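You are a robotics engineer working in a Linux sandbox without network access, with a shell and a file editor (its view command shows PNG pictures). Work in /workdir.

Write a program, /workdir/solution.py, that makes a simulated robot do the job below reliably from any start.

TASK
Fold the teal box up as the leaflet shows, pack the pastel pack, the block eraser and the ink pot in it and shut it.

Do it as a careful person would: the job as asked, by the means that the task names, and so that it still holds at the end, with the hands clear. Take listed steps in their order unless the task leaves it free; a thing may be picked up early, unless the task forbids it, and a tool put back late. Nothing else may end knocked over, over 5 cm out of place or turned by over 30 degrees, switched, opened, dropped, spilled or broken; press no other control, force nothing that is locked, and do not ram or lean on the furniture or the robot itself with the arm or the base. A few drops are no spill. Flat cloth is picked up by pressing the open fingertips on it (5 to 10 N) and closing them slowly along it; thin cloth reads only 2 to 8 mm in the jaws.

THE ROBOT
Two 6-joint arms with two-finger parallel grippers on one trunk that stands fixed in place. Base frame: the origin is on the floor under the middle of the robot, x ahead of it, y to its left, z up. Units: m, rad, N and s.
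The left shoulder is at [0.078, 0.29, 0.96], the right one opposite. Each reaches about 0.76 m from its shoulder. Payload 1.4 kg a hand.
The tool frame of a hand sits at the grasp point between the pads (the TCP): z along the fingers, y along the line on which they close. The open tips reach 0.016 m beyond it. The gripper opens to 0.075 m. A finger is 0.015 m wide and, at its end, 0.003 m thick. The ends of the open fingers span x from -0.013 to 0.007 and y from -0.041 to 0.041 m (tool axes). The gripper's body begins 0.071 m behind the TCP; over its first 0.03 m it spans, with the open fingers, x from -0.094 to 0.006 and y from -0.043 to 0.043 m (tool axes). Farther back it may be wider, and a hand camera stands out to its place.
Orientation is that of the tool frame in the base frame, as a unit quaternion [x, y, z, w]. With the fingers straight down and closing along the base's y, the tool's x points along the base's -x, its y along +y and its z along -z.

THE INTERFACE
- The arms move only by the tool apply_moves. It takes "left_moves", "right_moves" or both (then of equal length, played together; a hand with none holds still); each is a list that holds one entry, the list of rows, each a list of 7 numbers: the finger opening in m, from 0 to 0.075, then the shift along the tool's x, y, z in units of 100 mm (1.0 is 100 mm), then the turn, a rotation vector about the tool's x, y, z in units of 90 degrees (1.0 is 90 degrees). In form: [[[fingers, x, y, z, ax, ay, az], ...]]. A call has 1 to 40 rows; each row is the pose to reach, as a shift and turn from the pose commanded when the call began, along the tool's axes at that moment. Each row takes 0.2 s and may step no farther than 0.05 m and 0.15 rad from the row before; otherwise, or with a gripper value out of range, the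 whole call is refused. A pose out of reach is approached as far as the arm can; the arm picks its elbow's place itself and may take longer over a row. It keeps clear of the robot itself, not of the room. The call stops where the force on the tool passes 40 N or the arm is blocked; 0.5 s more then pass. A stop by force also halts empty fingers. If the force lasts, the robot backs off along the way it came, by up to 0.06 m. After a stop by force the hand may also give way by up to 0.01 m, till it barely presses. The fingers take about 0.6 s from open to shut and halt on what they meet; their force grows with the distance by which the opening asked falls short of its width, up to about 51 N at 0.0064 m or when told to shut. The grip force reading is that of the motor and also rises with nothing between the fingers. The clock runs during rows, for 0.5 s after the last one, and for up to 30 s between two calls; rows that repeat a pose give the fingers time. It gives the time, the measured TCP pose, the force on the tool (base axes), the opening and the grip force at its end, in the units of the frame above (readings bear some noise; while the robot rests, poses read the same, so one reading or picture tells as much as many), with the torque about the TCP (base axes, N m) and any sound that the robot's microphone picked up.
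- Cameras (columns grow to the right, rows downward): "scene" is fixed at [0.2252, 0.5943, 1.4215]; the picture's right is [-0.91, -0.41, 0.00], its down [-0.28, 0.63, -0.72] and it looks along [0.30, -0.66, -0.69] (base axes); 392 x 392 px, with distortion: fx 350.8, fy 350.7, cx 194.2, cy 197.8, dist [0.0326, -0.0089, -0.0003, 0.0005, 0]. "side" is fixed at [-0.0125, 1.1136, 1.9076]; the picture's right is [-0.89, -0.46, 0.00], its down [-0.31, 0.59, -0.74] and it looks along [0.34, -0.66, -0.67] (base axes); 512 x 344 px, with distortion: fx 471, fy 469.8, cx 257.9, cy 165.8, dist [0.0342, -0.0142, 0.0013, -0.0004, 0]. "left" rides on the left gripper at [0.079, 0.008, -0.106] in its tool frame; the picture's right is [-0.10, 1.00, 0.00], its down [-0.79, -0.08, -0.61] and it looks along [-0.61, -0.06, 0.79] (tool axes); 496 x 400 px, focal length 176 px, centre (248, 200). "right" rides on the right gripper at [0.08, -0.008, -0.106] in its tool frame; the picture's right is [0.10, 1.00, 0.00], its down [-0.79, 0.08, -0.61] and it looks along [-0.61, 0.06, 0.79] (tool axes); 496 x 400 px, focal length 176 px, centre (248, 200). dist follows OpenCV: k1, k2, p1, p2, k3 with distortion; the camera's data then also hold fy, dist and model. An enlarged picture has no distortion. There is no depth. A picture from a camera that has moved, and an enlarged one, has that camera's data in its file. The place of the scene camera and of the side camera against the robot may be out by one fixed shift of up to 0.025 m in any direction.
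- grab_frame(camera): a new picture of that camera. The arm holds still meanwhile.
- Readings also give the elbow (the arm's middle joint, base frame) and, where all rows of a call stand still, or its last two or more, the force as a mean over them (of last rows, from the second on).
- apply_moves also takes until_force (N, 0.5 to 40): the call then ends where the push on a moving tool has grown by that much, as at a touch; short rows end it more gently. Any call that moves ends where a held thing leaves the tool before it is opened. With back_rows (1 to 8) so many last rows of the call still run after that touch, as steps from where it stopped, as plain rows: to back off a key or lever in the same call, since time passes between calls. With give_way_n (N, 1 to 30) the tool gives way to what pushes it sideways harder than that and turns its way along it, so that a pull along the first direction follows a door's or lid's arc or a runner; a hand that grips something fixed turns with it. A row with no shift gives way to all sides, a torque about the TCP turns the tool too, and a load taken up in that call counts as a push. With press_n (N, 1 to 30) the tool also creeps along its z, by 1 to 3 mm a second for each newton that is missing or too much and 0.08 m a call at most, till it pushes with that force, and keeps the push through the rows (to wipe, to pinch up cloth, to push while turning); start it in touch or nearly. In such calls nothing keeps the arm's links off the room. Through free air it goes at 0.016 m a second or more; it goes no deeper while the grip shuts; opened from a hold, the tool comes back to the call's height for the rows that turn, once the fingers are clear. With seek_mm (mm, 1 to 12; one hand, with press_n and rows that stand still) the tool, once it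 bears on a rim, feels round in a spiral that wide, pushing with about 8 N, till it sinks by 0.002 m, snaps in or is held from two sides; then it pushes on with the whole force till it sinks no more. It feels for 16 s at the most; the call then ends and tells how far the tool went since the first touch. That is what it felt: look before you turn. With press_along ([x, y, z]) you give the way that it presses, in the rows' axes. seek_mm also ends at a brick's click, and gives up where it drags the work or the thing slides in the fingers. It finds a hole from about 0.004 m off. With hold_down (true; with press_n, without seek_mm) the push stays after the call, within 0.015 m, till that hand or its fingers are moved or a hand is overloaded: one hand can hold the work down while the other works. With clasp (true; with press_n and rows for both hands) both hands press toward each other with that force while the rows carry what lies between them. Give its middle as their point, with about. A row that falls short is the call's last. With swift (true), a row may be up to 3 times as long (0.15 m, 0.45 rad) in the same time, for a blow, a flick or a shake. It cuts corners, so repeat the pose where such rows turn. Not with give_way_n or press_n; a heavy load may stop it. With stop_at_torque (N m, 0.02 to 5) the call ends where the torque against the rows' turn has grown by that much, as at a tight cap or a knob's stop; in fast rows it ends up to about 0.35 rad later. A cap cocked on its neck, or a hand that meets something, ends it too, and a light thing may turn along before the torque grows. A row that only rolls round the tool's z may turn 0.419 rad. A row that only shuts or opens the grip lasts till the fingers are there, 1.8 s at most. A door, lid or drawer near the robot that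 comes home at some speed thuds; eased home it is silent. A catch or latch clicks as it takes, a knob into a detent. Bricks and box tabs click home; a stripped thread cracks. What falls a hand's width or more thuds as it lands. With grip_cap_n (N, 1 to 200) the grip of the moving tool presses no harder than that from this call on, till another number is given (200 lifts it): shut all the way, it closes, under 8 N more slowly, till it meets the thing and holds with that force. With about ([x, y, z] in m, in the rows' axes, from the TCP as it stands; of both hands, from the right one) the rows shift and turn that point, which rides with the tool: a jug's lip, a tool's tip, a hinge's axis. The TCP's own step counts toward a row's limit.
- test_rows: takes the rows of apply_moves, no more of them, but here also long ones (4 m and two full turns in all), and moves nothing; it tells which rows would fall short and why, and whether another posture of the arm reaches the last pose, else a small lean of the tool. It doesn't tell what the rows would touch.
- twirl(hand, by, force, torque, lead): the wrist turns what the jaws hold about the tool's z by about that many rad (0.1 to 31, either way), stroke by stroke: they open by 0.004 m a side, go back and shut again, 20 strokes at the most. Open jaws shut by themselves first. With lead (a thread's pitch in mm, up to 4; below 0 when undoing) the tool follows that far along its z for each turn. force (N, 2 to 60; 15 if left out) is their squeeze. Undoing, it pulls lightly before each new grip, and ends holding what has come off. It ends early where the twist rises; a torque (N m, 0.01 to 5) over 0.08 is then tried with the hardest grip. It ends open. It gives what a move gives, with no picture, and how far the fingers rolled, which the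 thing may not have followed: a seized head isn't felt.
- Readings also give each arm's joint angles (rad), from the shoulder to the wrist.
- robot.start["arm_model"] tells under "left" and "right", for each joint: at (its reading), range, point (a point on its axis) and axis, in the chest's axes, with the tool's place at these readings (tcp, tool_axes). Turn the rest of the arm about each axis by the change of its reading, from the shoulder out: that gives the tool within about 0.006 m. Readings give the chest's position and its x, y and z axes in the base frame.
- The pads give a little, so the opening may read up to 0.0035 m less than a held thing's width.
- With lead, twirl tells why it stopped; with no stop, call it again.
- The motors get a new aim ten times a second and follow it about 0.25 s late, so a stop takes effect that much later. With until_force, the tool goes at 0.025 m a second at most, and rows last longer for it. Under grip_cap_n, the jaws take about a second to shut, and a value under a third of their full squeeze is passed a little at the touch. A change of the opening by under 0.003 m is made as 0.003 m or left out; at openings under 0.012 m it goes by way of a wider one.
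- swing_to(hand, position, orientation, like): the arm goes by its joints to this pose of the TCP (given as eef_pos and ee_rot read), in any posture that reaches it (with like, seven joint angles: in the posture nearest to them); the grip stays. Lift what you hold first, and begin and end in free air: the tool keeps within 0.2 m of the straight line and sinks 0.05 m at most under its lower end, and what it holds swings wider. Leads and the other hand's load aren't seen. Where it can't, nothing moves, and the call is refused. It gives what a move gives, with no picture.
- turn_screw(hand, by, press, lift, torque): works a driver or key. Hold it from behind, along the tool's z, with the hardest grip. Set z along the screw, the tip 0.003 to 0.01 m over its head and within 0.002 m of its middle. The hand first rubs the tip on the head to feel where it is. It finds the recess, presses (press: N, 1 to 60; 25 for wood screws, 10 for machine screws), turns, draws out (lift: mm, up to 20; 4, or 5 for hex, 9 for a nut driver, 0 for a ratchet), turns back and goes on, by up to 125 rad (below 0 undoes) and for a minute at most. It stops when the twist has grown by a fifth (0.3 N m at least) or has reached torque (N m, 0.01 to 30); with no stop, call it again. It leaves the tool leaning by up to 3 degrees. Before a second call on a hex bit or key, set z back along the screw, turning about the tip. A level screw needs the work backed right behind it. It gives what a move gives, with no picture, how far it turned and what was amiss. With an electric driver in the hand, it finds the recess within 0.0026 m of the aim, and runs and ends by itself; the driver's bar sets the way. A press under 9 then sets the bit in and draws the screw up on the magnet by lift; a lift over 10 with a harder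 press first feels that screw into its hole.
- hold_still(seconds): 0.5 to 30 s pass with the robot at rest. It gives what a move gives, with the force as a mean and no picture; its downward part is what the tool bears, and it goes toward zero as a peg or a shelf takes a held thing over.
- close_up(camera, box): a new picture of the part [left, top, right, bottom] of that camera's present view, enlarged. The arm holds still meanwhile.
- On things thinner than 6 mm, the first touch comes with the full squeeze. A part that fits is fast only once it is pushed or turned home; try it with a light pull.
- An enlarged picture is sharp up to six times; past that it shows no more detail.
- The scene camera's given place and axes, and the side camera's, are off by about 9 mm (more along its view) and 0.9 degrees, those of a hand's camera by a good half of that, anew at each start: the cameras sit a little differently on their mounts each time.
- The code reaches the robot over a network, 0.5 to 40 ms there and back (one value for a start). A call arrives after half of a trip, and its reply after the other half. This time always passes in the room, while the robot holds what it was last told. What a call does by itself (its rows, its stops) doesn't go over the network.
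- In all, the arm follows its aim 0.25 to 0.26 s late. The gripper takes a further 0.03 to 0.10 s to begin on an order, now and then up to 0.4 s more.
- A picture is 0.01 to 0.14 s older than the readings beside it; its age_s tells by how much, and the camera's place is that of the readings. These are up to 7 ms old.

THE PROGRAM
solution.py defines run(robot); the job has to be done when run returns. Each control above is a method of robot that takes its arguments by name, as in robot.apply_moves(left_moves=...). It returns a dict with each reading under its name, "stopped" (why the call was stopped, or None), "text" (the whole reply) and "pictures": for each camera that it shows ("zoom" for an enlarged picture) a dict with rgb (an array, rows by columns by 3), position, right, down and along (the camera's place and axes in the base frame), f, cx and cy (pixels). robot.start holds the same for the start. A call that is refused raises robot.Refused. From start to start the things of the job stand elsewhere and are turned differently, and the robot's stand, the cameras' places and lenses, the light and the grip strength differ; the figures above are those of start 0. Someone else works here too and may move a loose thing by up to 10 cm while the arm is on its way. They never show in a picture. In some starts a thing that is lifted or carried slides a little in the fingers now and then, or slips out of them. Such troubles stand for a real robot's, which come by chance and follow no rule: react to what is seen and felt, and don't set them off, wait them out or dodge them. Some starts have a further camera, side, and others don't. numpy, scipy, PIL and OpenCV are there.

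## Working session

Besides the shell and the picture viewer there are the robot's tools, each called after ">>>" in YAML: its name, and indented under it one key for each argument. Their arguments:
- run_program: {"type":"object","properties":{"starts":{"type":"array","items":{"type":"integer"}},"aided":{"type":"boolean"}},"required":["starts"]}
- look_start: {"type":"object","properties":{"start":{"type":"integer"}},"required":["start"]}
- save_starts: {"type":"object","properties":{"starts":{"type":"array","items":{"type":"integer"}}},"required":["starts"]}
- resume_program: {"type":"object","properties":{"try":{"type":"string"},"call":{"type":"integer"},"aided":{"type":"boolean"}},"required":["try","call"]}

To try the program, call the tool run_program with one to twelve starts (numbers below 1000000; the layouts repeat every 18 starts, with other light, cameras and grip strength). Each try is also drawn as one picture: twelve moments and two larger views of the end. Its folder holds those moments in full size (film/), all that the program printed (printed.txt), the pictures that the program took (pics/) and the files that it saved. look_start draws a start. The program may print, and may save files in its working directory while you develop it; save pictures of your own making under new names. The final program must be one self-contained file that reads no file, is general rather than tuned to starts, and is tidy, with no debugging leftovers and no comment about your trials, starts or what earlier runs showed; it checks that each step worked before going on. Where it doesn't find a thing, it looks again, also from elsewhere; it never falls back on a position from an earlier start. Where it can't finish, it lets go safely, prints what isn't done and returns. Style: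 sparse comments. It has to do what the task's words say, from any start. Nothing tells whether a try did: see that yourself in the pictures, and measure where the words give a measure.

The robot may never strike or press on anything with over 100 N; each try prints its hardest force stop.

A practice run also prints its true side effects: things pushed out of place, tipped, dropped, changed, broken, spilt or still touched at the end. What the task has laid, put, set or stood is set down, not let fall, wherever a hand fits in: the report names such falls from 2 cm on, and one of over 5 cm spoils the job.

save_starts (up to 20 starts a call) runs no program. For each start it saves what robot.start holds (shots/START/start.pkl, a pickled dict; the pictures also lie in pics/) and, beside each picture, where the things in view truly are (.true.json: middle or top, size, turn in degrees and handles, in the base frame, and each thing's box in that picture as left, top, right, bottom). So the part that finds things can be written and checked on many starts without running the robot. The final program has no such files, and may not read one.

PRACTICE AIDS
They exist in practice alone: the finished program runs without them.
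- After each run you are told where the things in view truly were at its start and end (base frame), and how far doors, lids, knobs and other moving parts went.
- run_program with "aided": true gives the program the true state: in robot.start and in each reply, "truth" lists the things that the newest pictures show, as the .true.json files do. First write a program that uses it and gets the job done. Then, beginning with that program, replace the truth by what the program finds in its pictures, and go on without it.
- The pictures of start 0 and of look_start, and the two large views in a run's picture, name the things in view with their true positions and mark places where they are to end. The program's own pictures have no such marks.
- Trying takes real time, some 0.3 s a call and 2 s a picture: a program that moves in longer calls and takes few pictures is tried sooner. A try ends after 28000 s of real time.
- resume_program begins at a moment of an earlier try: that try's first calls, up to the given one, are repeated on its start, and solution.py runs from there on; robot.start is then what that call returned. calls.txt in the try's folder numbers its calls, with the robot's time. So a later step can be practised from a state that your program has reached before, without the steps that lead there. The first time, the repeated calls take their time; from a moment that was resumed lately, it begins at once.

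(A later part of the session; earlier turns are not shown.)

```bash
cd /workdir && cat src/a_math.py src/b_model.py
```

```text
"""Folds the teal mailer box, packs three things in it and shuts it.

Most places are given in the box's frame: origin under the middle of its floor,
U toward the lid, V to the left, UP upward. Lengths are in m, angles in degrees.
"""
import itertools
import re

import cv2
import numpy as np
from scipy.ndimage import map_coordinates
from scipy.spatial.transform import Rotation

U, V, UP = np.eye(3)
ZERO = np.zeros(3)
DOWN = np.diag([-1.0, 1.0, -1.0])


class Trouble(Exception):
    """A step can't go on as planned."""


def vec(*values):
    return np.array(values, float)


def norm(x):
    return np.linalg.norm(x, axis=-1)


def turn(axis, degrees):
    (x, y, z), t = axis, np.radians(degrees)
    k = np.array([[0, -z, y], [z, 0, -x], [-y, x, 0]])
    return np.eye(3) + np.sin(t) * k + (1 - np.cos(t)) * k @ k


def rotvec(R):
    return Rotation.from_matrix(R).as_rotvec()


def slerp(A, B, t):
    return A @ Rotation.from_rotvec(rotvec(A.T @ B) * t).as_matrix()


def frame(R, p):
    T = np.eye(4)
    T[:3, :3], T[:3, 3] = R, p
    return T


def apply(T, points):
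    return points @ T[:3, :3].T + T[:3, 3]


def bearing(x, y):
    return np.degrees(np.arctan2(y, x))


def wrap(degrees, period=360):
    return (degrees + period / 2) % period - period / 2


# ---------------------------------------------------------------- the blank

HALF = 0.0015
SIDES = {1: 'left ', -1: 'right '}
SLOT = np.array([(-60, 37.5), (-55.3, 37.5), (-55.3, 74.5), (-60, 74.5)]) / 1e3


def cut_pattern():
    """Each panel's parent, hinge (point and axis) and outline on the flat blank, in mm."""
    panels = {}
    for name, parent, u0, v0, u1, v1 in [
            ('floor', None, -64, 101.5, 64, 101.5), ('front', 'floor', -64, 102.5, -107.3, 102.5),
            ('top', 'front', -107.3, 98.5, -113.7, 98.5), ('inner', 'top', -113.7, 98, -153.8, 98),
            ('back', 'floor', 64, 101.5, 107.3, 101.5), ('lid', 'back', 107.3, 97, 225, 97),
            ('flap', 'lid', 225, 91, 257, 80.5)]:
        panels[name] = parent, (u0, 0), -np.sign(u0) * V, [(u0, v0), (u1, v1), (u1, -v1), (u0, -v0)]
    for s, n in SIDES.items():
        for name, parent, (u, v), axis, outline in [
                ('side', 'floor', (0, 101.5), s * U, [(-60.5, 101.5), (-60.5, 145), (60.5, 145), (60.5, 101.5)]),
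                ('front ear', n + 'side', (-60.5, 124), V,
                 [(-60.5, 105), (-115, 105), (-115, 133), (-95, 143), (-60.5, 143)]),
                ('back ear', n + 'side', (60.5, 124), -V,
                 [(60.5, 105), (60.5, 143), (90, 143), (108.5, 133), (108.5, 105)]),
                ('tab', 'inner', (-153.8, 56), V, [(-153.8, 39), (-156.8, 41), (-156.8, 72), (-153.8, 74)]),
                ('wing', 'lid', (170, 97), s * U,
                 [(110.7, 97), (114, 105.5), (121, 114.3), (133, 123.7), (149, 131.5), (201, 131.5), (215, 97)])]:
            panels[n + name] = parent, (u, s * v), axis, [(a, s * b) for a, b in outline]
    return panels


def inside(points, polygon):
    edge = np.roll(polygon, -1, 0) - polygon
    normal = np.c_[-edge[:, 1], edge[:, 0]]
    return (points @ normal.T >= (normal * polygon).sum(1)).all(-1)


def anticlockwise(polygon):
    (x, y), (nx, ny) = polygon.T, np.roll(polygon, -1, 0).T
    return polygon if (x * ny - y * nx).sum() > 0 else polygon[::-1]


class Blank:
    """The jointed model of the box and the edges of it that a camera sees."""

    def __init__(self):
        panels = cut_pattern()
        self.names = list(panels)
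        self.parent = {k: p[0] for k, p in panels.items()}
        self.pivot = {k: vec(*p[1], 0) / 1e3 for k, p in panels.items()}
        self.axis = {k: p[2] for k, p in panels.items()}
        self.polygon = {k: anticlockwise(np.array(p[3]) / 1e3) for k, p in panels.items()}
        slots = [('floor', anticlockwise(SLOT * [1, s])[::-1]) for s in SIDES]
        samples = []
        for name, polygon in list(self.polygon.items()) + slots:
            joined = [self.polygon[k] for k in self.names if self.parent[k] == name or self.parent[name] == k]
            for a, b in zip(polygon, np.roll(polygon, -1, 0)):
                count, along = max(1, int(norm(b - a) / 0.004)), (b - a) / norm(b - a)
                for p in a + np.outer((np.arange(count) + 0.5) / count, b - a):
                    crease = any(inside(p + 2e-4 * vec(along[1], -along[0]), other) for other in joined)
                    samples += [[*p, 0, *along, 0, self.names.index(name), face] for face in ([0] if crease else SIDES)]
        samples = np.array(samples)
        self.point, self.along = samples[:, :3], samples[:, 3:6]
        self.owner, self.face = samples[:, 6].astype(int), samples[:, 7]

    def frames(self, angles):
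        out = {'floor': frame(np.eye(3), HALF * UP)}
        for name in self.names[1:]:
            R, pivot = turn(self.axis[name], angles.get(name, 0)), self.pivot[name]
            out[name] = out[self.parent[name]] @ frame(R, pivot - R @ pivot)
        return out

    def stack(self, angles):
        return np.array(list(self.frames(angles).values()))

    def branch(self, names):
        """Which panels move with these hinges."""
        moved = set(names)
        for name in self.names:
            if self.parent[name] in moved:
                moved.add(name)
        return np.array([name in moved for name in self.names])

    def cloud(self, angles):
        T = self.stack(angles)[self.owner]
        return np.einsum('nij,nj->ni', T[:, :3, :3], self.point) + T[:, :3, 3]

    def surface(self, angles):
        grid = np.array(list(itertools.product(np.arange(-0.15, 0.26, 0.0202), np.arange(-0.14, 0.145, 0.02), [0])))
        return np.vstack([apply(T, grid[inside(grid[:, :2], self.polygon[k])]) for k, T in self.frames(angles).items()])

    def depth(self, frames, rays, skip):
        depth = np.full(len(rays), np.inf)
        for i, (T, polygon) in enumerate(zip(frames, self.polygon.values())):
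            R, t = T[:3, :3], T[:3, 3]
            normal = R[:, 2] * -np.sign(R[:, 2] @ t)
            k = (t @ normal + HALF) / np.minimum(rays @ normal, -1e-9)
            hit = inside((rays * k[:, None] - t) @ R[:, :2], polygon) & (k > 0) & (skip != i)
            depth[hit] = np.minimum(depth[hit], k[hit])
        return depth

    def outline(self, T, angles, focal):
        """Where teal ends in a view: panel, place on it, place before the camera, outward direction."""
        frames = T @ self.stack(angles)
        R = frames[self.owner, :3, :3]
        P = np.einsum('nij,nj->ni', R, self.point) + frames[self.owner, :3, 3]
        along, normal = np.einsum('nij,nj->ni', R, self.along), R[:, :, 2]
        out, distance = np.cross(along, normal), norm(P)
        ray, pixel = P / distance[:, None], distance[:, None] / focal
        facing, cut = -(normal * ray).sum(1), self.face != 0
        own = np.where(cut, facing * self.face, abs(facing)) > 0.08
        bare = cut & (-(out * ray).sum(1) * 2 * HALF > 0.7 * pixel[:, 0])
        normal = normal * self.face[:, None]
        across = np.cross(along, ray)
        across *= (np.sign((across * np.where(bare[:, None], -normal, out)).sum(1)) / (norm(across) + 1e-9))[:, None]
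        shift = HALF * np.where(cut[:, None], normal, across)
        P = P + shift
        inner, outer = ((self.depth(frames, P + k * pixel * across, self.owner) - 1) * distance for k in (-1.5, 2))
        bare &= outer > 0.002
        keep = np.where(own, (inner > -0.001) & (bare | np.isinf(outer)), bare & (inner > 0.002) & np.isfinite(inner))
        keep &= P[:, 2] > 0.02
        for F in frames:
            if abs(F[:3, 2] @ F[:3, 3]) < 0.012:
                keep &= bare & np.isfinite(self.depth(frames, P - 4 * pixel * across, -1)) | (
                    abs((P - F[:3, 3]) @ F[:3, 2]) > 0.004)
        local = self.point[keep] + np.einsum('nji,nj->ni', R[keep], shift[keep])
        return self.owner[keep], local, P[keep], across[keep]


class View:
    """A picture with its lens."""

    def __init__(self, picture):
        self.rgb, self.focal = picture['rgb'], picture['f']
        self.centre = vec(picture['cx'], picture['cy']) - 0.5
        self.scale = vec(self.focal, picture.get('fy', self.focal))
        self.bend = picture.get('dist', [0, 0])
        axes = np.array([picture['right'], picture['down'], picture['along']]).T
        self.pose = frame(Rotation.from_matrix(axes).as_matrix(), picture['position'])
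        self.smooth = cv2.GaussianBlur(self.rgb.astype('f4'), (0, 0), 0.6)
        self.grey = self.smooth.mean(2)
        self.tint = self.smooth[..., 1:].mean(2) - self.smooth[..., 0]
        self.teal = self.tint / (self.grey + 20)
        card = self.teal > 0.3
        level, hue = np.median([self.grey[card], self.teal[card]], 1) if card.sum() > 50 else (100, 0.5)
        self.teal += 0.5 * (0.5 - hue)
        dull = ((abs(self.teal) < 0.17) | (self.grey < 0.36 * level) & (self.teal < 0.3)).astype('u1')
        self.blocked = cv2.dilate(cv2.morphologyEx(dull, cv2.MORPH_OPEN, np.ones((5, 5))), np.ones((5, 5))) > 0

    def pixel(self, P):
        x = P[..., :2] / np.maximum(P[..., 2:], 1e-3)
        r2 = np.minimum((x * x).sum(-1, keepdims=True), 1)
        return x * (1 + self.bend[0] * r2 + self.bend[1] * r2 * r2) * self.scale + self.centre

    def edges(self, P, across, reach):
        """Seeks the nearest end of teal across each point, within reach pixels."""
        at = self.pixel(P)
        way = self.pixel(P + 1e-4 * across) - at
        way /= norm(way)[:, None] + 1e-12
        size = np.array(self.teal.shape[::-1])
        col, row = np.clip(np.round(at).astype(int), 0, size - 1).T
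        usable = (at > 3).all(1) & (at < size - 4).all(1) & ~self.blocked[row, col]
        steps = np.arange(-reach - 2, reach + 2.1, 0.5)
        lines = (at[:, None] + steps[None, :, None] * way[:, None]).transpose(2, 0, 1)[::-1]
        teal, tint = (map_coordinates(a, lines, order=1, mode='nearest') for a in (self.teal, self.tint))
        drop = tint[:, 3:-5] - tint[:, 5:-3]
        good = (teal[:, :-8] > 0.25) & (teal[:, 1:-7] - teal[:, 7:-1] > 0.25)
        good &= map_coordinates(self.blocked, lines[:, :, 4:-4], order=0, mode='nearest') == 0
        good[:, 1:-1] &= (drop[:, 1:-1] >= drop[:, :-2]) & (drop[:, 1:-1] > drop[:, 2:])
        good[:, [0, -1]] = False
        i, j = np.arange(len(at)), np.argmin(np.where(good, abs(steps[4:-4]), 1e3), 1).clip(1, drop.shape[1] - 2)
        a, b, c = drop[i, j - 1], drop[i, j], drop[i, j + 1]
        off = steps[4:-4][j] + 0.25 * np.clip((c - a) / np.maximum(2 * b - a - c, 1e-6), -1, 1)
        return at, way, off, usable, usable & good[i, j]

    def fingertip(self, guess, reach=22, zoom=4):
        grey = cv2.GaussianBlur(self.rgb.astype('f4').max(2), (0, 0), 0.5)
        patch = cv2.getRectSubPix(grey, (2 * reach, 2 * reach), tuple(map(float, guess)))
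        patch = cv2.resize(patch, None, fx=zoom, fy=zoom, interpolation=cv2.INTER_CUBIC)
        band = reach * zoom // 2
        dark, light = np.percentile(patch[-band:], 12), np.median(patch[:band])
        count, label = cv2.connectedComponents((patch < dark + min(0.5 * (light - dark), 45)).astype('u1'))
        rooted = np.bincount(label[-1], minlength=count)
        rooted[0] = 0
        rows, cols = np.nonzero(label == rooted.argmax())
        if light < 1.35 * dark + 10 or rooted.max() == 0 or rows.min() < 2:
            return None
        end = rows < rows.min() + 0.16 * band
        return guess + vec(cols[end].mean() + 0.5, rows.min()) / zoom - reach
```

```bash
cd /workdir && cat src/c_arm.py
```

```text
# ---------------------------------------------------------------- the arms

JOINTS = [0, 1, 3, 4, 5, 6]
STIFFNESS = vec(80, 80, 80, 10, 10, 10)
FRICTION = vec(3.5, 20, 11, 14, 12, 10) / 1e3
JOLT = vec(8, 12, 18, 25, 25, 20) / 1e3
TIP = 0.016
HULL = np.array([p for box in (([-0.094, 0.006], [-0.05, 0.05], [-0.071, -0.11]), ([-0.08, -0.008], [-0.036, 0.036], [-0.16, -0.22]),
                               ([0.06, 0.1], [-0.022, 0.022], [-0.09, -0.13])) for p in itertools.product(*box)])
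BALLS = np.array([(x, y, -90, 30) for x in (-70, -20) for y in (-28, 28)] + [
    (-45, 0, -185, 42), (-45, 0, -50, 25), (-15, 0, -45, 22), (-10, 0, -10, 16), (35, 0, -120, 18), (80, 0, -108, 26)]) / 1e3
EASE = dict(push=ZERO, twist=ZERO, bias=np.zeros(6))


def backed(pose, depth=0.035):
    p, R = pose
    return p - depth * R[:, 2], R


def trail(poses, **options):
    return [dict(p=p, R=R, **options) for p, R in poses]


class Chain:
    """One arm's kinematics."""

    def __init__(self, model, chest):
        self.rest, self.limits, self.point, self.axis = (
            np.array(model[key])[JOINTS] for key in ('at', 'range', 'point', 'axis'))
        self.point += chest
        self.axis /= norm(self.axis)[:, None]
        self.tcp = np.array(model['tcp']) + chest
        self.tool = Rotation.from_matrix(np.array(model['tool_axes']).T).as_matrix()

    def joints(self, q):
        """The TCP's place and axes, and each joint's."""
        R, t, points, axes = np.eye(3), ZERO, [], []
        for point, axis, angle in zip(self.point, self.axis, np.degrees(q - self.rest)):
            points.append(R @ point + t)
            axes.append(R @ axis)
            R = R @ turn(axis, angle)
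            t = points[-1] - R @ point
        return R @ self.tcp + t, R @ self.tool, np.array(points), np.array(axes)

    def forward(self, q):
        """The TCP's place, axes and Jacobian."""
        p, R, points, axes = self.joints(q)
        return p, R, np.c_[np.cross(axes, p - points), axes].T

    def balls(self, q):
        """Centres and radii of balls that cover the forearm and the hand."""
        p, R, points, _ = self.joints(q)
        arm = np.r_[np.linspace(points[2], points[3], 6), points[4:]]
        return np.r_[arm, p + BALLS[:, :3] @ R.T], np.r_[np.full(len(arm), 0.042), BALLS[:, 3]]

    def inverse(self, p, R, q, margin):
        weight = vec(1, 1, 1, 0.2, 0.2, 0.2)
        for _ in range(25):
            at, axes, J = self.forward(q)
            miss = np.r_[p - at, rotvec(R @ axes.T)] * weight
            if norm(miss) < 2e-5:
                break
            J = J * weight[:, None]
            step = J.T @ np.linalg.solve(J @ J.T + 1e-4 * np.eye(6), miss)
            q, before = np.clip(q + step * min(1, 0.6 / abs(step).max()), *(self.limits + [margin, -margin]).T), q
            if abs(q - before).max() < 1e-5:
                break
        return q if norm(miss) < 1e-3 else None


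class Hand:
    """One arm. Its soft joints are led by the load and the friction they have to overcome."""

    def __init__(self, cell, name, start):
        self.cell, self.name, self.side = cell, name, 1 if name == 'left' else -1
        self.chain = Chain(start['arm_model'][name], np.array(start['chest position']))
        self.read(start)
        self.finger, self.gap, self.grip, self.adrift = 0, self.opening, None, True
        self.resume()
        self.mount = np.linalg.inv(self.sent) @ View(start['pictures'][name]).pose
        self.looked_from = np.zeros(9)

    def read(self, reply):
        R = Rotation.from_quat(reply[self.name + '_ee_rot']).as_matrix()
        self.tool = frame(R, reply[self.name + '_eef_pos'])
        self.q = np.array(reply[self.name + '_joint angles'])[JOINTS]
        exact = self.chain.inverse(self.tool[:3, 3], R, self.q, -0.1)
        self.q = self.q if exact is None else exact
        self.opening = reply[self.name + '_opening']

    def resume(self):
        """Starts afresh from where the hand is."""
        self.sent, self.told, self.aim = self.tool, self.q, self.q
        self.way, self.bias, self.push, self.twist = np.zeros(6), np.zeros(6), ZERO, ZERO

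    def point(self, gap):
        """The working point: between the fingertips, or the inner face of one."""
        return vec(0, self.finger * gap / 2, TIP)

    def place(self, q, gap):
        p, R, J = self.chain.forward(q + self.cell.offset(self))
        T = np.linalg.inv(self.cell.box())
        lever = R @ self.point(gap)
        J = np.r_[T[:3, :3] @ (J[:3] + np.cross(J[3:].T, lever).T), T[:3, :3] @ J[3:]]
        return apply(T, p + lever), T[:3, :3] @ R, J

    @property
    def at(self):
        return self.place(self.q, self.opening)[0]

    @property
    def goal(self):
        return self.place(self.aim, self.gap)[:2]

    def solve(self, p, R, gap=0, near=None, margin=0.04):
        box, offset = self.cell.box(), self.cell.offset(self)
        p, R = apply(box, p - R @ self.point(gap)), box[:3, :3] @ R
        if near is None:
            near = self.chain.rest.copy()
            near[5] = 0
            here, axes, J = self.chain.forward(near)
            shoulder = self.chain.point[0]
            swing = bearing(*(p - shoulder)[:2]) - bearing(*(here - shoulder)[:2])
            near[0] += np.radians(swing) * J[5, 0]
            near[5] = np.radians(wrap(bearing(*R[:2, 1]) - bearing(*axes[:2, 1]) - swing)) * J[5, 5]
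        q = self.chain.inverse(p, R, near + offset, margin)
        return None if q is None else q - offset

    def lead(self, q, gap, bias, push, twist):
        load = self.place(q, gap)[2].T @ np.r_[push, twist] / STIFFNESS
        return np.clip(q + self.way * FRICTION + bias + load, *(self.chain.limits + [0.02, -0.02]).T)

    def rows_for(self, stop):
        p, R = self.goal
        to, axes = self.place(stop['q'], self.gap)[:2] if 'q' in stop else (stop.get('p', p), stop.get('R', R))
        return int(np.ceil(max(stop.get('rows', 1), norm(to - p) / stop.get('pace', 0.04),
                               norm(rotvec(R.T @ axes)) / 0.135, abs(stop.get('gap', self.gap) - self.gap) / 0.026,
                               norm(stop.get('push', self.push) - self.push) / 4)))

    def expand(self, stop, count):
        """Joint commands that lead to a stop: p and R or q, gap, grip, push and twist."""
        (p, R), first, commands = self.goal, self.aim, []
        self.grip = stop.get('grip', self.grip)
        for t in np.arange(1, count + 1) / count:
            gap, *load = (old + t * (stop.get(key, old) - old) for key, old in (
                ('gap', self.gap), ('bias', self.bias), ('push', self.push), ('twist', self.twist)))
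            if 'q' in stop:
                q = first + t * (stop['q'] - first)
            else:
                q = self.solve(p + t * (stop.get('p', p) - p), slerp(R, stop.get('R', R), t), gap, self.aim)
            if q is None:
                raise Trouble(f'the {self.name} hand does not reach')
            self.way, self.aim = np.clip(self.way + (q - self.aim) / 0.003, -1, 1), q
            commands.append(np.r_[self.lead(q, gap, *load), gap if self.grip is None else self.grip])
        self.gap, (self.bias, self.push, self.twist) = gap, load
        return commands

    def strides(self, commands):
        """How many rows each command needs."""
        poses = [self.chain.forward(c[:6]) for c in [self.told] + commands]
        return [int(max(norm(b[0] - a[0]) / 0.048, norm(rotvec(a[1].T @ b[1])) / 0.144)) + 1
                for a, b in zip(poses, poses[1:])]

    def rows(self, commands):
        back, rows = np.linalg.inv(self.sent), []
        for command in commands:
            p, R, _ = self.chain.forward(command[:6])
            self.sent, self.told = frame(R, p), command[:6]
            T = back @ self.sent
            rows.append([float(np.clip(command[6], 0, 0.075)), *(T[:3, 3] * 10).tolist(),
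                         *(rotvec(T[:3, :3]) * 2 / np.pi).tolist()])
        return [rows]

    def go(self, *stops, **options):
        return self.cell.play({self: stops}, **options)

    def reaches(self, poses, gap=0, margin=0.1):
        """Whether the hand can come down to the first pose and go on through the others."""
        q = None
        for i, (p, R) in enumerate(poses):
            q = self.solve(p, R, gap, q, margin)
            if q is None or not self.clear(q) or i == 0 and self.above(p, R, gap, q, margin)[1] is None:
                return False
        return True

    def hull(self, q):
        p, R, _ = self.chain.forward(q + self.cell.offset(self))
        return p + HULL @ R.T

    def clear(self, q):
        """Whether the hand's body keeps off the table and the robot's trunk."""
        p, R, _ = self.chain.forward(q)
        x, _, z = (p + HULL @ R.T).T
        return (self.hull(q)[:, 2] > self.cell.state[2] + 0.015).all() and ((x > 0.18) | (z > 0.875)).all()

    def apart(self, q):
        """The room left between this arm, at these joint angles, and the other."""
        other = self.cell.hands[-self.side]
        (a, r), (b, s) = (hand.chain.balls(at + self.cell.offset(hand)) for hand, at in ((self, q), (other, other.aim)))
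        return (norm(a[:, None] - b) - r[:, None] - s).min()

    def above(self, p, R, gap, near, margin=0.04):
        """The lowest way out of a pose that clears the box."""
        rise = max(0, self.cell.height() + 0.03 - p[2])
        home = apply(np.linalg.inv(self.cell.box()), self.chain.point[0]) - p
        for share in 0, 0.3, 0.6, 1:
            up = p + rise * (UP + share * home * [1, 1, 0] / norm(home[:2]))
            q = self.solve(up, R, gap, near, margin)
            if q is not None:
                break
        return up, q

    def leave(self):
        """Stops that take the load off and lift the hand clear."""
        stops = [EASE] if norm(self.push) + norm(self.twist) + norm(self.bias) else []
        up, q = self.above(*self.goal, self.gap, self.aim, 0)
        return stops + [dict(p=up)] * int(q is None or norm(q - self.aim) > 0.005)

    def route(self, p, R, gap, finger=0):
        self.finger = finger
        q = self.solve(p, R, gap)
        q = None if q is None else self.above(p, R, gap, q)[1]
        if q is None:
            raise Trouble(f'the {self.name} hand does not reach')
        return self.leave() + [dict(q=q, gap=gap, grip=None), dict(p=p, R=R, pace=0.03)]

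    def overhead(self, x, y):
        """The joint angles for a place high over the table, in the base frame."""
        back = np.linalg.inv(self.cell.box())
        return self.solve(apply(back, vec(x, y, 0.98)), back[:3, :3] @ DOWN)

    def parked(self):
        return self.overhead(0.28, self.side * 0.4)

    def park(self):
        if norm(self.aim - self.parked()) > 0.3:
            self.go(*self.leave(), dict(q=self.parked(), grip=None))

    def settle(self, within=0.003):
        """Works the hand onto its goal in free air."""
        for _ in range(3):
            p, _, J = self.place(self.aim, self.opening)
            miss = self.aim - self.q
            log('  settle', self.name[0], '%.1f' % (norm(self.at - p) * 1e3), mm(miss), ints(self.way)) if D.verbose else 0  #D
            if norm(self.at - p) < within and abs(miss).max() < 0.04:
                return
            off = abs(miss) * np.maximum(norm(J[:3].T), 0.05) > within / 3
            self.bias = self.bias + 0.6 * miss * (off & (miss * self.way > 0))
            self.way = np.where(off, np.sign(miss), self.way)
            self.go(dict(q=self.aim))

    def catch_up(self, free=None, gain=0.8):
        """Leans harder on the joints that trail; along the direction free, the goal gives way instead."""
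        if free is not None:
            p, R = self.goal
            q = self.solve(p + free * ((self.at - p) @ free), R, self.gap, self.aim)
            self.aim = self.aim if q is None else q
        return np.clip(self.bias + gain * (self.aim - self.q), -2.5 * JOLT, 2.5 * JOLT)

    def feel(self):
        """The push that the working point exerts, from how far the joints are held back."""
        J = self.place(self.q, self.opening)[2]
        strain = (self.told - self.q - self.way * FRICTION) / JOLT
        return np.linalg.lstsq((J[:3] / STIFFNESS / JOLT).T, strain, rcond=None)[0]
```

```bash
cd /workdir && cat src/d_cell.py src/h_dev.py
```

```text
# ---------------------------------------------------------------- the work cell

LASTING = np.radians(vec(1.5, 2.5, 2.5, 3, 3, 3))
LOCAL = np.radians(vec(0.3, 0.5, 0.6, 1, 0.8, 0.8))


class Cell:
    """Both arms and the box, with a running estimate of the box's place and of the arms' reading errors."""

    def __init__(self, robot):
        self.robot, self.blank = robot, Blank()
        self.angles, self.leeway, self.unsure, self.clicks = {}, {}, {}, 0
        # State: box x, y, z, yaw; then each arm's lasting and local joint errors.
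        self.state = np.r_[0.4, 0.1, 0.74, 0, np.zeros(24)]
        self.doubt = np.diag(np.r_[0.05, 0.05, 0.005, 0.1, LASTING, LOCAL, LASTING, LOCAL] ** 2)
        self.hands = {s: Hand(self, name.strip(), robot.start) for s, name in SIDES.items()}

    def call(self, control, **arguments):
        reply = getattr(self.robot, control)(**arguments)
        for hand in self.hands.values():
            if hand.name + '_eef_pos' in reply:
                hand.read(reply)
        self.clicks += ''.join(re.findall('heard:.*', reply['text'])).count('click')
        note(self, control, reply)  #D
        return reply

    def box(self, state=None):
        state = self.state if state is None else state
        return frame(turn(UP, np.degrees(state[3])), state[:3])

    def errors(self, hand):
        first = 4 if hand.side > 0 else 16
        return np.arange(first, first + 6), np.arange(first + 6, first + 12)

    def offset(self, hand):
        return self.state[np.array(self.errors(hand))].sum(0)

    def unsettle(self, distance, degrees):
        """The box may have moved by about this much."""
        self.doubt[[0, 1, 3], [0, 1, 3]] += vec(distance, distance, np.radians(degrees)) ** 2

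    def anchor(self, hand, q):
        """Swings a hand to these joint angles, which also makes the commanded pose known."""
        p, R, _ = hand.chain.forward(q)
        self.call('swing_to', hand=hand.name, position=p.tolist(),
                  orientation=Rotation.from_matrix(R).as_quat().tolist(), like=np.insert(q, 2, 0).tolist())
        hand.resume()
        hand.sent, hand.told, hand.adrift = frame(R, p), q, False

    def height(self):
        return max(self.blank.cloud(self.angles)[:, 2].max(), 0.06)

    def play(self, ways, **options):
        """Leads the hands through their stops, together."""
        before = {hand: dict(vars(hand)) for hand in ways}
        commands = {hand: [] for hand in ways}
        try:
            for stops in itertools.zip_longest(*ways.values(), fillvalue={}):
                count = max(hand.rows_for(stop) for hand, stop in zip(ways, stops))
                for hand, stop in zip(ways, stops):
                    commands[hand] += hand.expand(stop, count)
        except Trouble:
            for hand in ways:
                vars(hand).update(before[hand])
            raise
        while any(commands.values()):
            splits = np.max([hand.strides(commands[hand]) for hand in ways], 0)
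            for hand, c in commands.items():
                commands[hand] = [np.r_[(a + (b - a) * (i + 1) / n)[:6], b[6]]
                                  for a, b, n in zip([np.r_[hand.told, 0]] + c, c, splits) for i in range(n)]
            moves = {hand.name + '_moves': hand.rows(commands[hand][:40]) for hand in ways}
            reply, done = self.call('apply_moves', **moves, **options), 40
            slip = re.search(r'stopped in row (\d+).*held thing left', reply['text'])
            if slip:
                done = int(slip[1]) - 1
                for hand in ways:
                    hand.sent, hand.told = hand.tool, hand.q
            elif reply['stopped'] or 'out of reach' in reply['text']:
                for hand in self.hands.values():
                    hand.resume()
                    hand.adrift = True
                raise Trouble('a move was cut short')
            commands = {hand: c[done:] for hand, c in commands.items()}
        return reply

    def picture(self, camera):
        return View(self.call('grab_frame', camera=camera)['pictures'][camera])

    def camera(self, hand, x=None):
        """From the box's frame to the hand camera's; x holds a box place and joint errors."""
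        x = np.r_[self.state[:4], self.offset(hand)] if x is None else x
        p, R, _ = hand.chain.forward(hand.q + x[4:10])
        return np.linalg.inv(frame(R, p) @ hand.mount) @ self.box(x)

    def calibrate(self, hand, view):
        """Shifts the camera's mount so that the open fingertips lie where they show."""
        tips = np.array([[0.006, s * 0.0396, TIP] for s in SIDES])

        def shown(shift):
            return view.pixel(apply(np.linalg.inv(hand.mount), tips - shift)).ravel()

        seen, shift = [view.fingertip(guess) for guess in shown(ZERO).reshape(2, 2)], ZERO
        if any(tip is None for tip in seen):
            return False
        for _ in range(3):
            J = np.array([shown(shift + d) - shown(shift) for d in np.eye(3) * 1e-4]).T / 1e-4
            shift = shift + np.linalg.lstsq(J, np.ravel(seen) - shown(shift), rcond=None)[0]
        if norm(shift) > 0.02:
            return False
        hand.mount = frame(np.eye(3), shift) @ hand.mount
        return True

    def match(self, hand, view, x, doubt, angles, free, reaches, hidden=()):
        """Fits box place, joint errors (x) and the free hinges (name: doubt) to the edges in a view."""
        start = np.r_[self.state[:4], self.offset(hand), [angles.get(k, 0) for k in free]]
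        x, skip = np.r_[x, start[10:]], self.blank.branch(hidden)
        prior = np.diag(np.r_[np.zeros(10), [d ** -2.0 for d in free.values()]])
        prior[:10, :10] = np.linalg.inv(doubt)
        probes = np.diag(np.r_[np.full(10, 1e-5), np.full(len(free), 1e-2)])

        def model(x):
            return self.camera(hand, x), {**angles, **dict(zip(free, x[10:]))}

        def misses(x):
            T, folds = model(x)
            P = np.einsum('nij,nj->ni', (T @ self.blank.stack(folds))[owner, :3], local)
            return ((view.pixel(P) - goal) * way).sum(1)

        for reach in reaches:
            owner, local, P, across = self.blank.outline(*model(x), view.focal)
            at, way, off, usable, found = view.edges(P, across, reach)
            usable, found = usable & ~skip[owner], found & ~skip[owner]
            owner, local, way = owner[found], np.c_[local[found], np.ones(found.sum())], way[found]
            goal, blur = at[found] + off[found, None] * way, max(0.7, reach / 4)
            for _ in range(3):
                miss = misses(x)
                J = np.array([(misses(x + d) - miss) / d.sum() for d in probes]).T
                weight = 0.3 / (blur * (1 + (miss / blur) ** 2)) ** 2
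                information = J.T @ (J * weight[:, None]) + prior
                x = x - np.linalg.solve(information, J.T @ (weight * miss) + prior @ (x - start))
        hits = int((abs(misses(x)) < 1.5).sum())
        return dict(x=x[:10], angles=model(x)[1], doubt=np.linalg.inv(information), free=list(free), hits=hits,
                    share=hits / max(usable.sum(), 1))

    def agreement(self, hand, view, x, angles):
        _, _, P, across = self.blank.outline(self.camera(hand, x), angles, view.focal)
        _, _, off, usable, found = view.edges(P, across, 3)
        return (found * np.exp(-(off / 2) ** 2) - 0.35 * usable).sum()

    def fit(self, hand, view, wide=False):
        """The best reading of a view, with the unsure hinges anywhere between their bounds."""
        lasting, local = self.errors(hand)
        posture = np.r_[hand.q * [1, 1, 1, 1, 1, 0.5], hand.push / 15]
        kept = np.exp(-0.02 - norm(posture - hand.looked_from) / 0.8)
        self.state[local] *= kept
        self.doubt[local] *= kept
        self.doubt[:, local] *= kept
        self.doubt[local, local] += (1 - kept ** 2) * LOCAL ** 2
        hand.looked_from = posture
        pick = np.eye(28)[np.r_[0:4, lasting]] + np.r_[np.zeros((4, 28)), np.eye(28)[local]]
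        doubt, ranges = pick @ self.doubt @ pick.T, self.unsure
        angles = {**self.angles, **{k: np.clip(self.angles.get(k, 0), *r) for k, r in ranges.items()}}
        folded = {k: d for k, d in self.leeway.items() if k not in ranges}
        best = self.match(hand, view, pick @ self.state, doubt, angles, folded, (12, 8, 5, 3), ranges)
        step, yaws = (0.025, (0, 0.12, -0.12, 0.25, -0.25)) if wide else (0.01, (0,))
        for yaw, way in itertools.product(yaws, (ZERO, U, -U, V, -V)):
            if best['share'] > 0.85 and best['hits'] > 100:
                break
            x = pick @ self.state + np.r_[step * way, yaw, np.zeros(6)]
            other = self.match(hand, view, x, doubt, angles, folded, (24, 14, 8, 5, 3), ranges)
            best = max(best, other, key=lambda f: f['hits'])
        for name, (low, high) in list(ranges.items()) * min(len(ranges), 2):
            best['angles'][name] = max(np.linspace(low, high, int((high - low) / 3) + 2), key=lambda a: (
                self.agreement(hand, view, best['x'], {**best['angles'], name: a})))
        if ranges:
            best = self.match(hand, view, best['x'], doubt, best['angles'],
                              {**folded, **dict.fromkeys(ranges, 8)}, (5, 3, 3))
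        return dict(best, pick=pick, before=doubt)

    def accept(self, fit):
        pick, before = fit['pick'], fit['before']
        gain = self.doubt @ pick.T @ np.linalg.inv(before)
        self.state = self.state + gain @ (fit['x'] - pick @ self.state)
        self.doubt = self.doubt - gain @ (before - fit['doubt'][:10, :10]) @ gain.T
        self.doubt = (self.doubt + self.doubt.T) / 2
        self.angles, self.unsure = fit['angles'], {}
        self.leeway.update(zip(fit['free'], np.hypot(np.diag(fit['doubt'])[10:] ** 0.5, 1.5).clip(2, 8)))

    def expect(self, name, angle, low, high):
        """A hinge is about to move; the next look reads it anew."""
        self.angles[name], self.unsure[name] = angle, (low, high)

    def look(self, hand):
        view = self.picture(hand.name)
        seen(self, hand, view)  #D
        fit = self.fit(hand, view)
        if fit['share'] < 0.7:
            doubt = self.doubt.copy()
            self.unsettle(0.03, 10)
            moved = self.fit(hand, view, wide=True)
            fit, self.doubt = (moved, self.doubt) if moved['hits'] > 1.15 * fit['hits'] else (fit, doubt)
        report(self, hand, view, fit)  #D
        if fit['hits'] < 40 or fit['share'] < 0.52:
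            raise Trouble('the box is not seen where it should be')
        self.accept(fit)
        return view

    def search(self, hand, view):
        """Seeks the box all over the table."""
        T = self.camera(hand) @ np.linalg.inv(self.box())
        votes = np.pad(np.where(view.teal > 0.3, 1, -1) * ~view.blocked, 1)
        places = np.array(list(itertools.product(np.arange(0.2, 0.65, 0.015), np.arange(-0.2, 0.4, 0.015), [self.state[2]])))
        points, guesses = self.blank.surface(self.angles), []
        for yaw in range(-180, 180, 6):
            at = view.pixel(apply(T, places)[:, None] + points @ (T[:3, :3] @ turn(UP, yaw)).T)
            col, row = np.clip(at + 1.5, 0, np.array(votes.shape[::-1]) - 1).astype(int).T
            score = votes[row, col].sum(0)
            guesses.append((score.max(), *places[score.argmax(), :2], yaw))
        best, fits, before = max(guesses), [], self.state[:4].copy()
        self.unsettle(0.05, 8)
        for _, x, y, yaw in best, max(g for g in guesses if abs(wrap(g[3] - best[3])) > 120):
            self.state[[0, 1, 3]] = x, y, np.radians(yaw)
            fits.append((self.fit(hand, view), self.state[:4].copy()))
        fit, place = max(fits, key=lambda f: f[0]['hits'])
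        good = fit['hits'] > 90 and fit['share'] > 0.65
        self.state[:4] = place if good else before
        if good:
            self.accept(fit)
        report(self, hand, view, fit)  #D
        return good
import pickle, time
np.set_printoptions(precision=3, suppress=True, linewidth=200)
class D: n = 0; ang = {}; said = {}; things = {}; box = None; t = 0; keep = True; verbose = False; trial = lambda part: {'side': (10, 11), 'wing': (15, 12), 'flap': (0, 18)}[part]
def log(*a):
    with open('log.txt', 'a') as f: print(*a, file=f)
NAMES = {'front wall': 'front', 'wall top': 'top', 'inner wall': 'inner', 'back wall': 'back', 'lid flap': 'flap', 'left lid wing': 'left wing', 'right lid wing': 'right wing'}
def short(k): return ''.join(w[0] for w in k.split()).upper() if ' ' in k else k
def ints(x): return ','.join('%d' % round(v) for v in x)
def mm(x): return ints(np.array(x) * 1e3)
KNOWN = ('t:', 'left_', 'right_', 'chest', 'left joints', 'right joints', 'truth', 'stops so')
def note(cell, control, r):
    D.n += control != 'start'; D.t = r.get('t', D.t)
    for t in r.get('truth', []):
        n = t['name']; D.things[n] = t
        if n == 'teal box': D.box = t
        elif 'now' in t: D.ang[NAMES.get(n[9:], n[9:])] = t['now']
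    if control in ('apply_moves', 'hold_still', 'swing_to'):
        for l in r['text'].split('\n'):
            if l.strip() and not l.startswith(KNOWN): log('   >>', D.n, l[:220])
def changes():
    out = []
    if D.box:
        b = (*D.box['centre'][:2], wrap(D.box['yaw'] + 90), D.box['tilt'])
        o = D.said.get('box')
        if o is None or (abs(np.subtract(b, o)) > [0.0015, 0.0015, 0.5, 0.5]).any(): out.append('box %.3f %.3f %.0f t%.0f' % b); D.said['box'] = b
    for k, a in D.ang.items():
        if abs(a - D.said.get(k, 0)) > 1: out.append('%s %.0f' % (short(k), a)); D.said[k] = a
    return ' '.join(out)
def say(tag, *hands):
    log(D.n, tag, ' '.join('%s@%s e%s f%s g%.0f' % (h.name[0], mm(h.at), mm(h.at - h.goal[0]), ints(h.feel()), h.opening * 1e3) for h in hands), '|', changes())
def seen(cell, hand, view):
    if D.keep: pickle.dump(dict(state=snapshot(cell), hand=hand.side, rgb=view.rgb, f=view.focal, c=view.centre, truth=dict(D.ang)), open('look_%03d.pkl' % D.n, 'wb'))
def overlay(cell, hand, view, fit, k=2):
    im = cv2.resize(view.rgb[..., ::-1].copy(), None, fx=k, fy=k, interpolation=cv2.INTER_CUBIC)
    _, _, P, W = cell.blank.outline(cell.camera(hand, fit['x']), fit['angles'], view.focal); u, n, off, usable, found = view.edges(P, W, 3)
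    for p, a, b, o in zip(u, usable, found, off):
        if abs(p).max() < 2000: cv2.circle(im, tuple(np.round(((p + 0.5) * k - 0.5) * 16).astype(int).tolist()), 20, (0, 255, 255) if b and abs(o) < 1.5 else (0, 0, 255) if a else (255, 0, 255), -1, cv2.LINE_AA, 4)
    return im
def report(cell, hand, view, fit, *more):
    cv2.imwrite('fit_%03d.jpg' % D.n, overlay(cell, hand, view, fit))
    bad = ['%s %.0f(%.0f)' % (short(k), a, D.ang.get(k, np.nan)) for k, a in fit['angles'].items() if not abs(a - D.ang.get(k, -99)) < 2.5]
    log(D.n, 'look', hand.name[0], fit['hits'], '%.2f' % fit['share'], *bad, *more, '|', changes())
def snapshot(cell):
    return dict(cell={k: v for k, v in vars(cell).items() if k not in ('robot', 'hands', 'blank')}, hands={s: {k: v for k, v in vars(h).items() if k != 'cell'} | {'chain': vars(h.chain)} for s, h in cell.hands.items()}, D=dict(n=D.n, ang=D.ang))
def mark(cell, tag):
    pickle.dump(snapshot(cell), open('state_%s.pkl' % tag, 'wb')); log('MARK', tag, D.n, 't%.0f' % D.t, {short(k): round(v) for k, v in D.ang.items() if abs(v) > 1})
def restore(cls, robot, d):
    cell = cls.__new__(cls); cell.clicks = 0; vars(cell).update(d['cell']); cell.robot, cell.blank, cell.hands = robot, Blank(), {}
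    for s, v in d['hands'].items():
        h = cell.hands[s] = Hand.__new__(Hand); vars(h).update(v); h.cell = cell; h.chain = Chain.__new__(Chain); vars(h.chain).update(v['chain'])
    for h in cell.hands.values(): h.looked_from = np.resize(np.r_[h.looked_from, ZERO], 9)
    D.n = d['D']['n']; D.ang = dict(d['D']['ang'])
    return cell
def load(cls, robot, *paths):
    ds = [pickle.load(open('/workdir/runs/' + p, 'rb')) for p in paths]
    ds = [d.get('state', d) for d in ds]
    d = min(ds, key=lambda d: norm(d['hands'][1]['tool'][:3, 3] - robot.start['left_eef_pos']) + norm(d['hands'][-1]['tool'][:3, 3] - robot.start['right_eef_pos']))
    cell = restore(cls, robot, d); note(cell, 'start', robot.start); return cell
def guarded(main):
    def run(robot):
        try: main(robot)
        except Trouble as e: log('TROUBLE', e, D.n, changes())
        except Exception:
            import traceback; log(traceback.format_exc()[-900:])
    return run
```

```bash
cd /workdir && sed -n 1,270p src/e_job.py
```

```text
# ---------------------------------------------------------------- the job

ROLL = ['front', 'top', 'inner']


def first(plans):
    for plan in plans:
        return plan
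    raise Trouble('no hand reaches')


class Hinge:
    """Places round a crease, by angle from the flat panel and radius."""

    def __init__(self, pivot, axis, out):
        self.pivot, self.axis, self.out = pivot, axis, out

    def radial(self, angle):
        return turn(self.axis, angle) @ self.out

    def at(self, angle, radius):
        return self.pivot + radius * self.radial(angle)

    def polar(self, p):
        arm = p - self.pivot
        return wrap(bearing(arm @ self.out, arm @ self.radial(90)) - 90) + 90, norm(np.cross(arm, self.axis))


class Job(Cell):

    def begin(self):
        views = {hand: View(self.robot.start['pictures'][hand.name]) for hand in self.hands.values()}
        for hand, view in views.items():
            self.calibrate(hand, view)
        left, right = views
        if not self.search(left, views[left]):
            raise Trouble('the blank was not found')
        self.accept(self.fit(right, views[right]))
        for hand in views:
            self.anchor(hand, hand.parked())

    def let_go(self):
        for hand in sorted(self.hands.values(), key=lambda hand: norm(hand.push)):
            if hand.adrift:
                self.anchor(hand, hand.q)
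            if norm(hand.aim - hand.parked()) > 0.3:
                self.withdraw(hand, max(hand.opening, 0.012), 0.03)
                hand.park()

    def survey(self):
        """Finds the box anew from high above."""
        self.let_go()
        for s, x, y in (1, 0.3, 0.15), (-1, 0.32, -0.05), (1, 0.4, 0.2):
            hand = self.hands[s]
            hand.go(dict(q=hand.overhead(x, y), gap=0.075))
            found = self.search(hand, self.picture(hand.name))
            hand.park()
            if found:
                return
        raise Trouble('the box was not found')

    def achieve(self, what, done, step, tries=6):
        """Repeats a step until the box shows that it worked."""
        for _ in range(tries):
            if done():
                return
            try:
                step()
            except Trouble as trouble:
                say('!! %s: %s' % (what, trouble))  #D
                self.survey()
        if not done():
            raise Trouble(what + ' failed')

    def angle(self, name):
        return self.angles.get(name, 0)

    @property
    def ahead(self):
        """1 where the lid points away from the robot, else -1."""
        return 1 if np.cos(self.state[3]) > 0 else -1

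    def facing(self, pitch=0, yaw=0):
        """Fingers down and square to the box, then rolled by yaw and tipped away from the robot by pitch."""
        return turn(V, -pitch * self.ahead) @ turn(UP, yaw + 90 * (1 - self.ahead)) @ DOWN

    def hold(self, hand, spot, away, push, yaw=0):
        """Presses the box down at a spot with shut fingertips, leaning out of the other hand's way."""
        if norm(hand.push - push) < 1 and norm(hand.at - spot) < 0.015:
            return
        self.hands[-hand.side].park()
        hand.finger = 0
        options = (turn(np.cross(UP, away), 22) @ self.facing(pitch, yaw) for pitch in range(0, 50, 5))
        R = first(R for R in options if hand.reaches([(spot + 0.025 * UP, R), (spot, R)], margin=0.2))
        hand.go(*hand.route(spot + 0.025 * UP, R, 0))
        hand.settle(0.003)
        self.look(hand)
        hand.go(dict(p=spot, R=R, pace=0.012), dict(push=push * UP), dict(push=push))
        say('hold', hand)  #D

    def pry(self, hand, hinge, thrust=11.5):
        """Bears on a flat panel's edge and lifts it by friction, a few degrees at a time."""
        (angle, edge), force = hinge.polar(hand.at), 3
        to = angle
        for _ in range(9):
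            to, before, e = max(to, angle + 11), angle, hinge.radial(angle + 3)
            hand.go(dict(p=hinge.at(to, edge), push=force * np.cross(hinge.axis, e) - thrust * e, rows=3))
            angle, radius = hinge.polar(hand.at)
            say('pry %.0f: %.0f r%.0f F%.1f' % (to, angle, radius * 1e3, force), hand) if D.verbose else 0  #D
            if abs(radius - edge) > 0.005 or angle > 40:
                return
            force += 1.2 * (angle < before + 4)

    def sweep(self, hand, hinge, radius, course, force):
        """Leads a fingertip round a hinge through these angles, against a panel's face."""
        for to in course:
            for _ in range(4):
                bias, start = hand.catch_up(), hinge.polar(hand.goal[0])[0]
                hand.go(*(dict(p=hinge.at(a, radius), bias=bias, push=force * np.cross(hinge.axis, hinge.radial(a)))
                          for a in np.linspace(start, to, int(abs(to - start) / 4) + 2)[1:]))
                if hinge.polar(hand.at)[0] > to - (2 if to == course[-1] else 7):
                    break

    def fold_up(self, s, part):
        """Lifts a flat side or wing by its edge; once it stands off the table, gets under it and bends it well over."""
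        name, out = SIDES[s] + part, s * V
        worker, holder = self.hands[s * self.ahead], self.hands[-s * self.ahead]
        u, v, width, last = (0, 0.1015, 0.0435, 131) if part == 'side' else (0.162, 0.097, 0.0345, 158)
        hinge, now, radius = Hinge(vec(u, s * v, HALF), s * U, out), self.angle(name), width - 0.0105
        self.hold(holder, vec(u, -s * 0.045, 2 * HALF), -out, 5 * out - 22 * UP)
        worker.finger = worker.side
        places = [hinge.at(*place) for place in ((0, 0.06), (45, 0.085), (150, 0.035), (90, 0.06))]
        options = (turn(hinge.axis, -10 if now < 7 else -20) @ self.facing(pitch) for pitch in range(0, 50, 3))
        R = first(R for R in options if worker.reaches([(p, R) for p in places], 0.04, 0.2))
        log('lift', name, 'pitch %.0f' % np.degrees(np.arcsin(R[0, 2])))  #D
        if now < 7:
            edge = hinge.at(0, width) - HALF * UP
            worker.go(*worker.route(edge + 0.01 * out + 0.02 * UP, R, 0.04, worker.side))
            worker.settle()
            self.look(worker)
            self.expect(name, 12, 0, 110)
            worker.go(dict(p=edge + 0.008 * out, R=R, pace=0.01), dict(push=-5 * UP, rows=2),
                      dict(p=edge - 0.004 * out, pace=0.004), dict(push=-5 * UP - 11.5 * out, rows=3),
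                      dict(push=-11.5 * out))
            say('edge', worker) if D.verbose else 0  #D
            self.pry(worker, hinge)
            worker.go(dict(push=ZERO), dict(EASE, p=edge + 0.007 * out + 0.055 * UP, pace=0.01))
        else:
            start = max(0, now - 35)
            self.expect(name, 0.58 * last, 0, 115)
            worker.go(*worker.route(hinge.at(0, width + 0.016) + 0.04 * UP, R, 0.04, worker.side),
                      dict(p=hinge.at(start, width + 0.013), push=-2 * UP * (start == 0), pace=0.015),
                      dict(p=hinge.at(start, radius + 0.003), pace=0.006), dict(push=-2.5 * out))
            self.sweep(worker, hinge, radius, [a for a in (35, 75, 110, last - 6, last) if a > start + 15], 2.5)
            say('over', worker)  #D
            self.call('hold_still', seconds=12)
            worker.go(EASE, dict(p=hinge.at(70, 0.06), pace=0.01))
        self.look(holder)

    def grasp(self, name, spot, along, flip, tilt, angles):
        """The pose of fingertips that reach along a panel to a spot on it, one on each face."""
        T = self.blank.frames({**self.angles, **angles})[name]
        y, z = flip * T[:3, 2], T[:3, :3] @ along
        return apply(T, spot), np.c_[np.cross(y, z), y, z] @ turn(V, tilt)

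    def straddle(self, hand, pose, gap, depth=0.035):
        """Brings the open fingers over a panel's edge. pose() gives their place from the newest estimate."""
        hand.go(*hand.route(*backed(pose(), depth), gap))
        hand.settle()
        self.look(hand)
        hand.go(*trail([backed(pose(), depth), pose()], pace=0.012))
        hand.settle()

    def withdraw(self, hand, gap=0.025, depth=0.04):
        hand.go(dict(EASE, gap=gap, grip=None, rows=3), dict(p=backed(hand.goal, depth)[0], pace=0.015), grip_cap_n=200)

    def shift(self, s, x, y, yaw):
        """Takes the box by a raised side and slides it to a place in the base frame."""
        name, hand = SIDES[s] + 'side', self.hands[s * self.ahead]

        def pose(flip, tilt):
            return self.grasp(name, vec(0, s * 0.127, 0), -s * V, flip, tilt, {})

        def moved(p, R):
            T = np.linalg.inv(self.box()) @ self.box(vec(x, y, self.state[2], np.radians(yaw)))
            return apply(T, p) + 0.002 * UP, T[:3, :3] @ R

        hand.finger = 0
        way = first((flip, tilt) for tilt in (0, -12, -24, -36) for flip in SIDES if hand.reaches(
            [backed(pose(flip, tilt)), pose(flip, tilt), moved(*pose(flip, tilt))], margin=0.15))
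        self.hands[-hand.side].park()
        self.straddle(hand, lambda: pose(*way), 0.03)
        hand.go(dict(gap=0.003, grip=0, rows=3))
        p, R, _ = hand.place(hand.q, 0)
        hand.go(*trail([moved(p, R)], pace=0.015))
        hand.settle()
        T = self.box() @ frame(*hand.place(hand.q, 0)[1::-1]) @ np.linalg.inv(frame(R, p))
        self.state[[0, 1, 3]] = *T[:2, 3], np.radians(bearing(*T[:2, 0]))
        self.unsettle(0.005, 2)
        if self.angle('front') < 80:
            self.expect(name, self.angle(name), 60, 100)
        self.withdraw(hand)
        self.look(hand)

    def fold_ear(self, s, e):
        """One stroke: takes an ear loosely between the fingers and rolls it in."""
        side, name = SIDES[s] + 'side', SIDES[s] + ('front ear' if e < 0 else 'back ear')
        worker, now = self.hands[s * self.ahead], self.angle(name)
        self.hold(self.hands[-s * self.ahead], vec(-0.01, -s * 0.045, 2 * HALF), -s * V, -20 * UP)
        worker.finger = 0

        def pose(angle, slope, flip, tilt):
            depth = 0.126 - 0.004 * (angle - now) / 150
            spot = vec(e * (0.09 if flip * s * e < 0 else 0.097), s * depth, 0)
            return self.grasp(name, spot, -s * V, flip, tilt, {side: slope, name: angle})

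        def start(course, way):
            return pose(now, self.angles[side], *way[1:])[0], pose(course[0], *way)[1]

        def plans():
            for last, tilt in itertools.product((150, 125, 100, 75, 55), (0, -12, 12)):
                for lead, flip in itertools.product((0, 20, 40), SIDES):
                    course, way = np.linspace(now + lead, last, 7), (80, flip, tilt)
                    poses = [backed(start(course, way)), start(course, way)] + [pose(a, *way) for a in course]
                    if last > now * 1.8 + 15 and worker.reaches(poses, margin=0.14):
                        yield course, way

        course, way = first(plans())
        log('plan', name, ints(course[[0, -1]]), way)  #D
        self.straddle(worker, lambda: start(course, way), 0.036)
        self.expect(name, 0.57 * course[-1], 0, 120)
        self.expect(side, 79, 60, 95)
        self.unsettle(0.003, 2)
        worker.go(*trail([pose(course[0], *way)], gap=0.0045, rows=5), *trail((pose(a, *way) for a in course[1:]), pace=0.008))
        say('rolled', worker)  #D
        self.call('hold_still', seconds=8 if course[-1] > 140 else 1)
        back = np.linspace(course[-1], max(course[0], self.angles[name]), 4)[1:]
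        worker.go(*trail((pose(a, *way) for a in back), pace=0.01))
        self.withdraw(worker, 0.02)
        self.look(worker)

    def rock(self, e):
        """Breaks the front (-1) or back (1) crease: tips the box by a side so that the table bends it."""
        name, hinge = 'front' if e < 0 else 'back', vec(e * 0.064, 0, 0)

        def pose(s, tilt, angle=0, slide=0):
            p, R = self.grasp(SIDES[s] + 'side', vec(-0.012, s * 0.121, 0), -s * V, -s, tilt, {})
            tip = turn(V, e * angle)
            return hinge + tip @ (p - hinge) + (slide * U + 0.003 * UP) * angle / 60, tip @ R

        def plans():
            leans = (8, 0) if e < 0 else (-30, -36)
            for last, slide, s, tilt in itertools.product((62, 54, 46), (0, 0.03, 0.06, 0.09), SIDES, leans):
                hand, course = self.hands[s], np.linspace(0, last, 6)
                hand.finger = 0
                if hand.reaches([backed(pose(s, tilt))] + [pose(s, tilt, a, -e * slide) for a in course], margin=0.14):
                    yield hand, (s, tilt), course, -e * slide

        hand, way, course, slide = first(plans())
        log('plan rock', way, course[-1], slide)  #D
        self.hands[-hand.side].park()
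        self.straddle(hand, lambda: pose(*way), 0.03)
        hand.go(dict(gap=0.003, grip=0, rows=3))
        stops = trail((pose(*way, a, slide) for a in course), pace=0.01)
        self.expect(name, 0.45 * course[-1], 0, 60)
        self.unsettle(0.005, 2)
        hand.go(*stops[1:])
        say('rocked', hand)  #D
        self.call('hold_still', seconds=5)
        hand.go(*stops[-2::-1])
```

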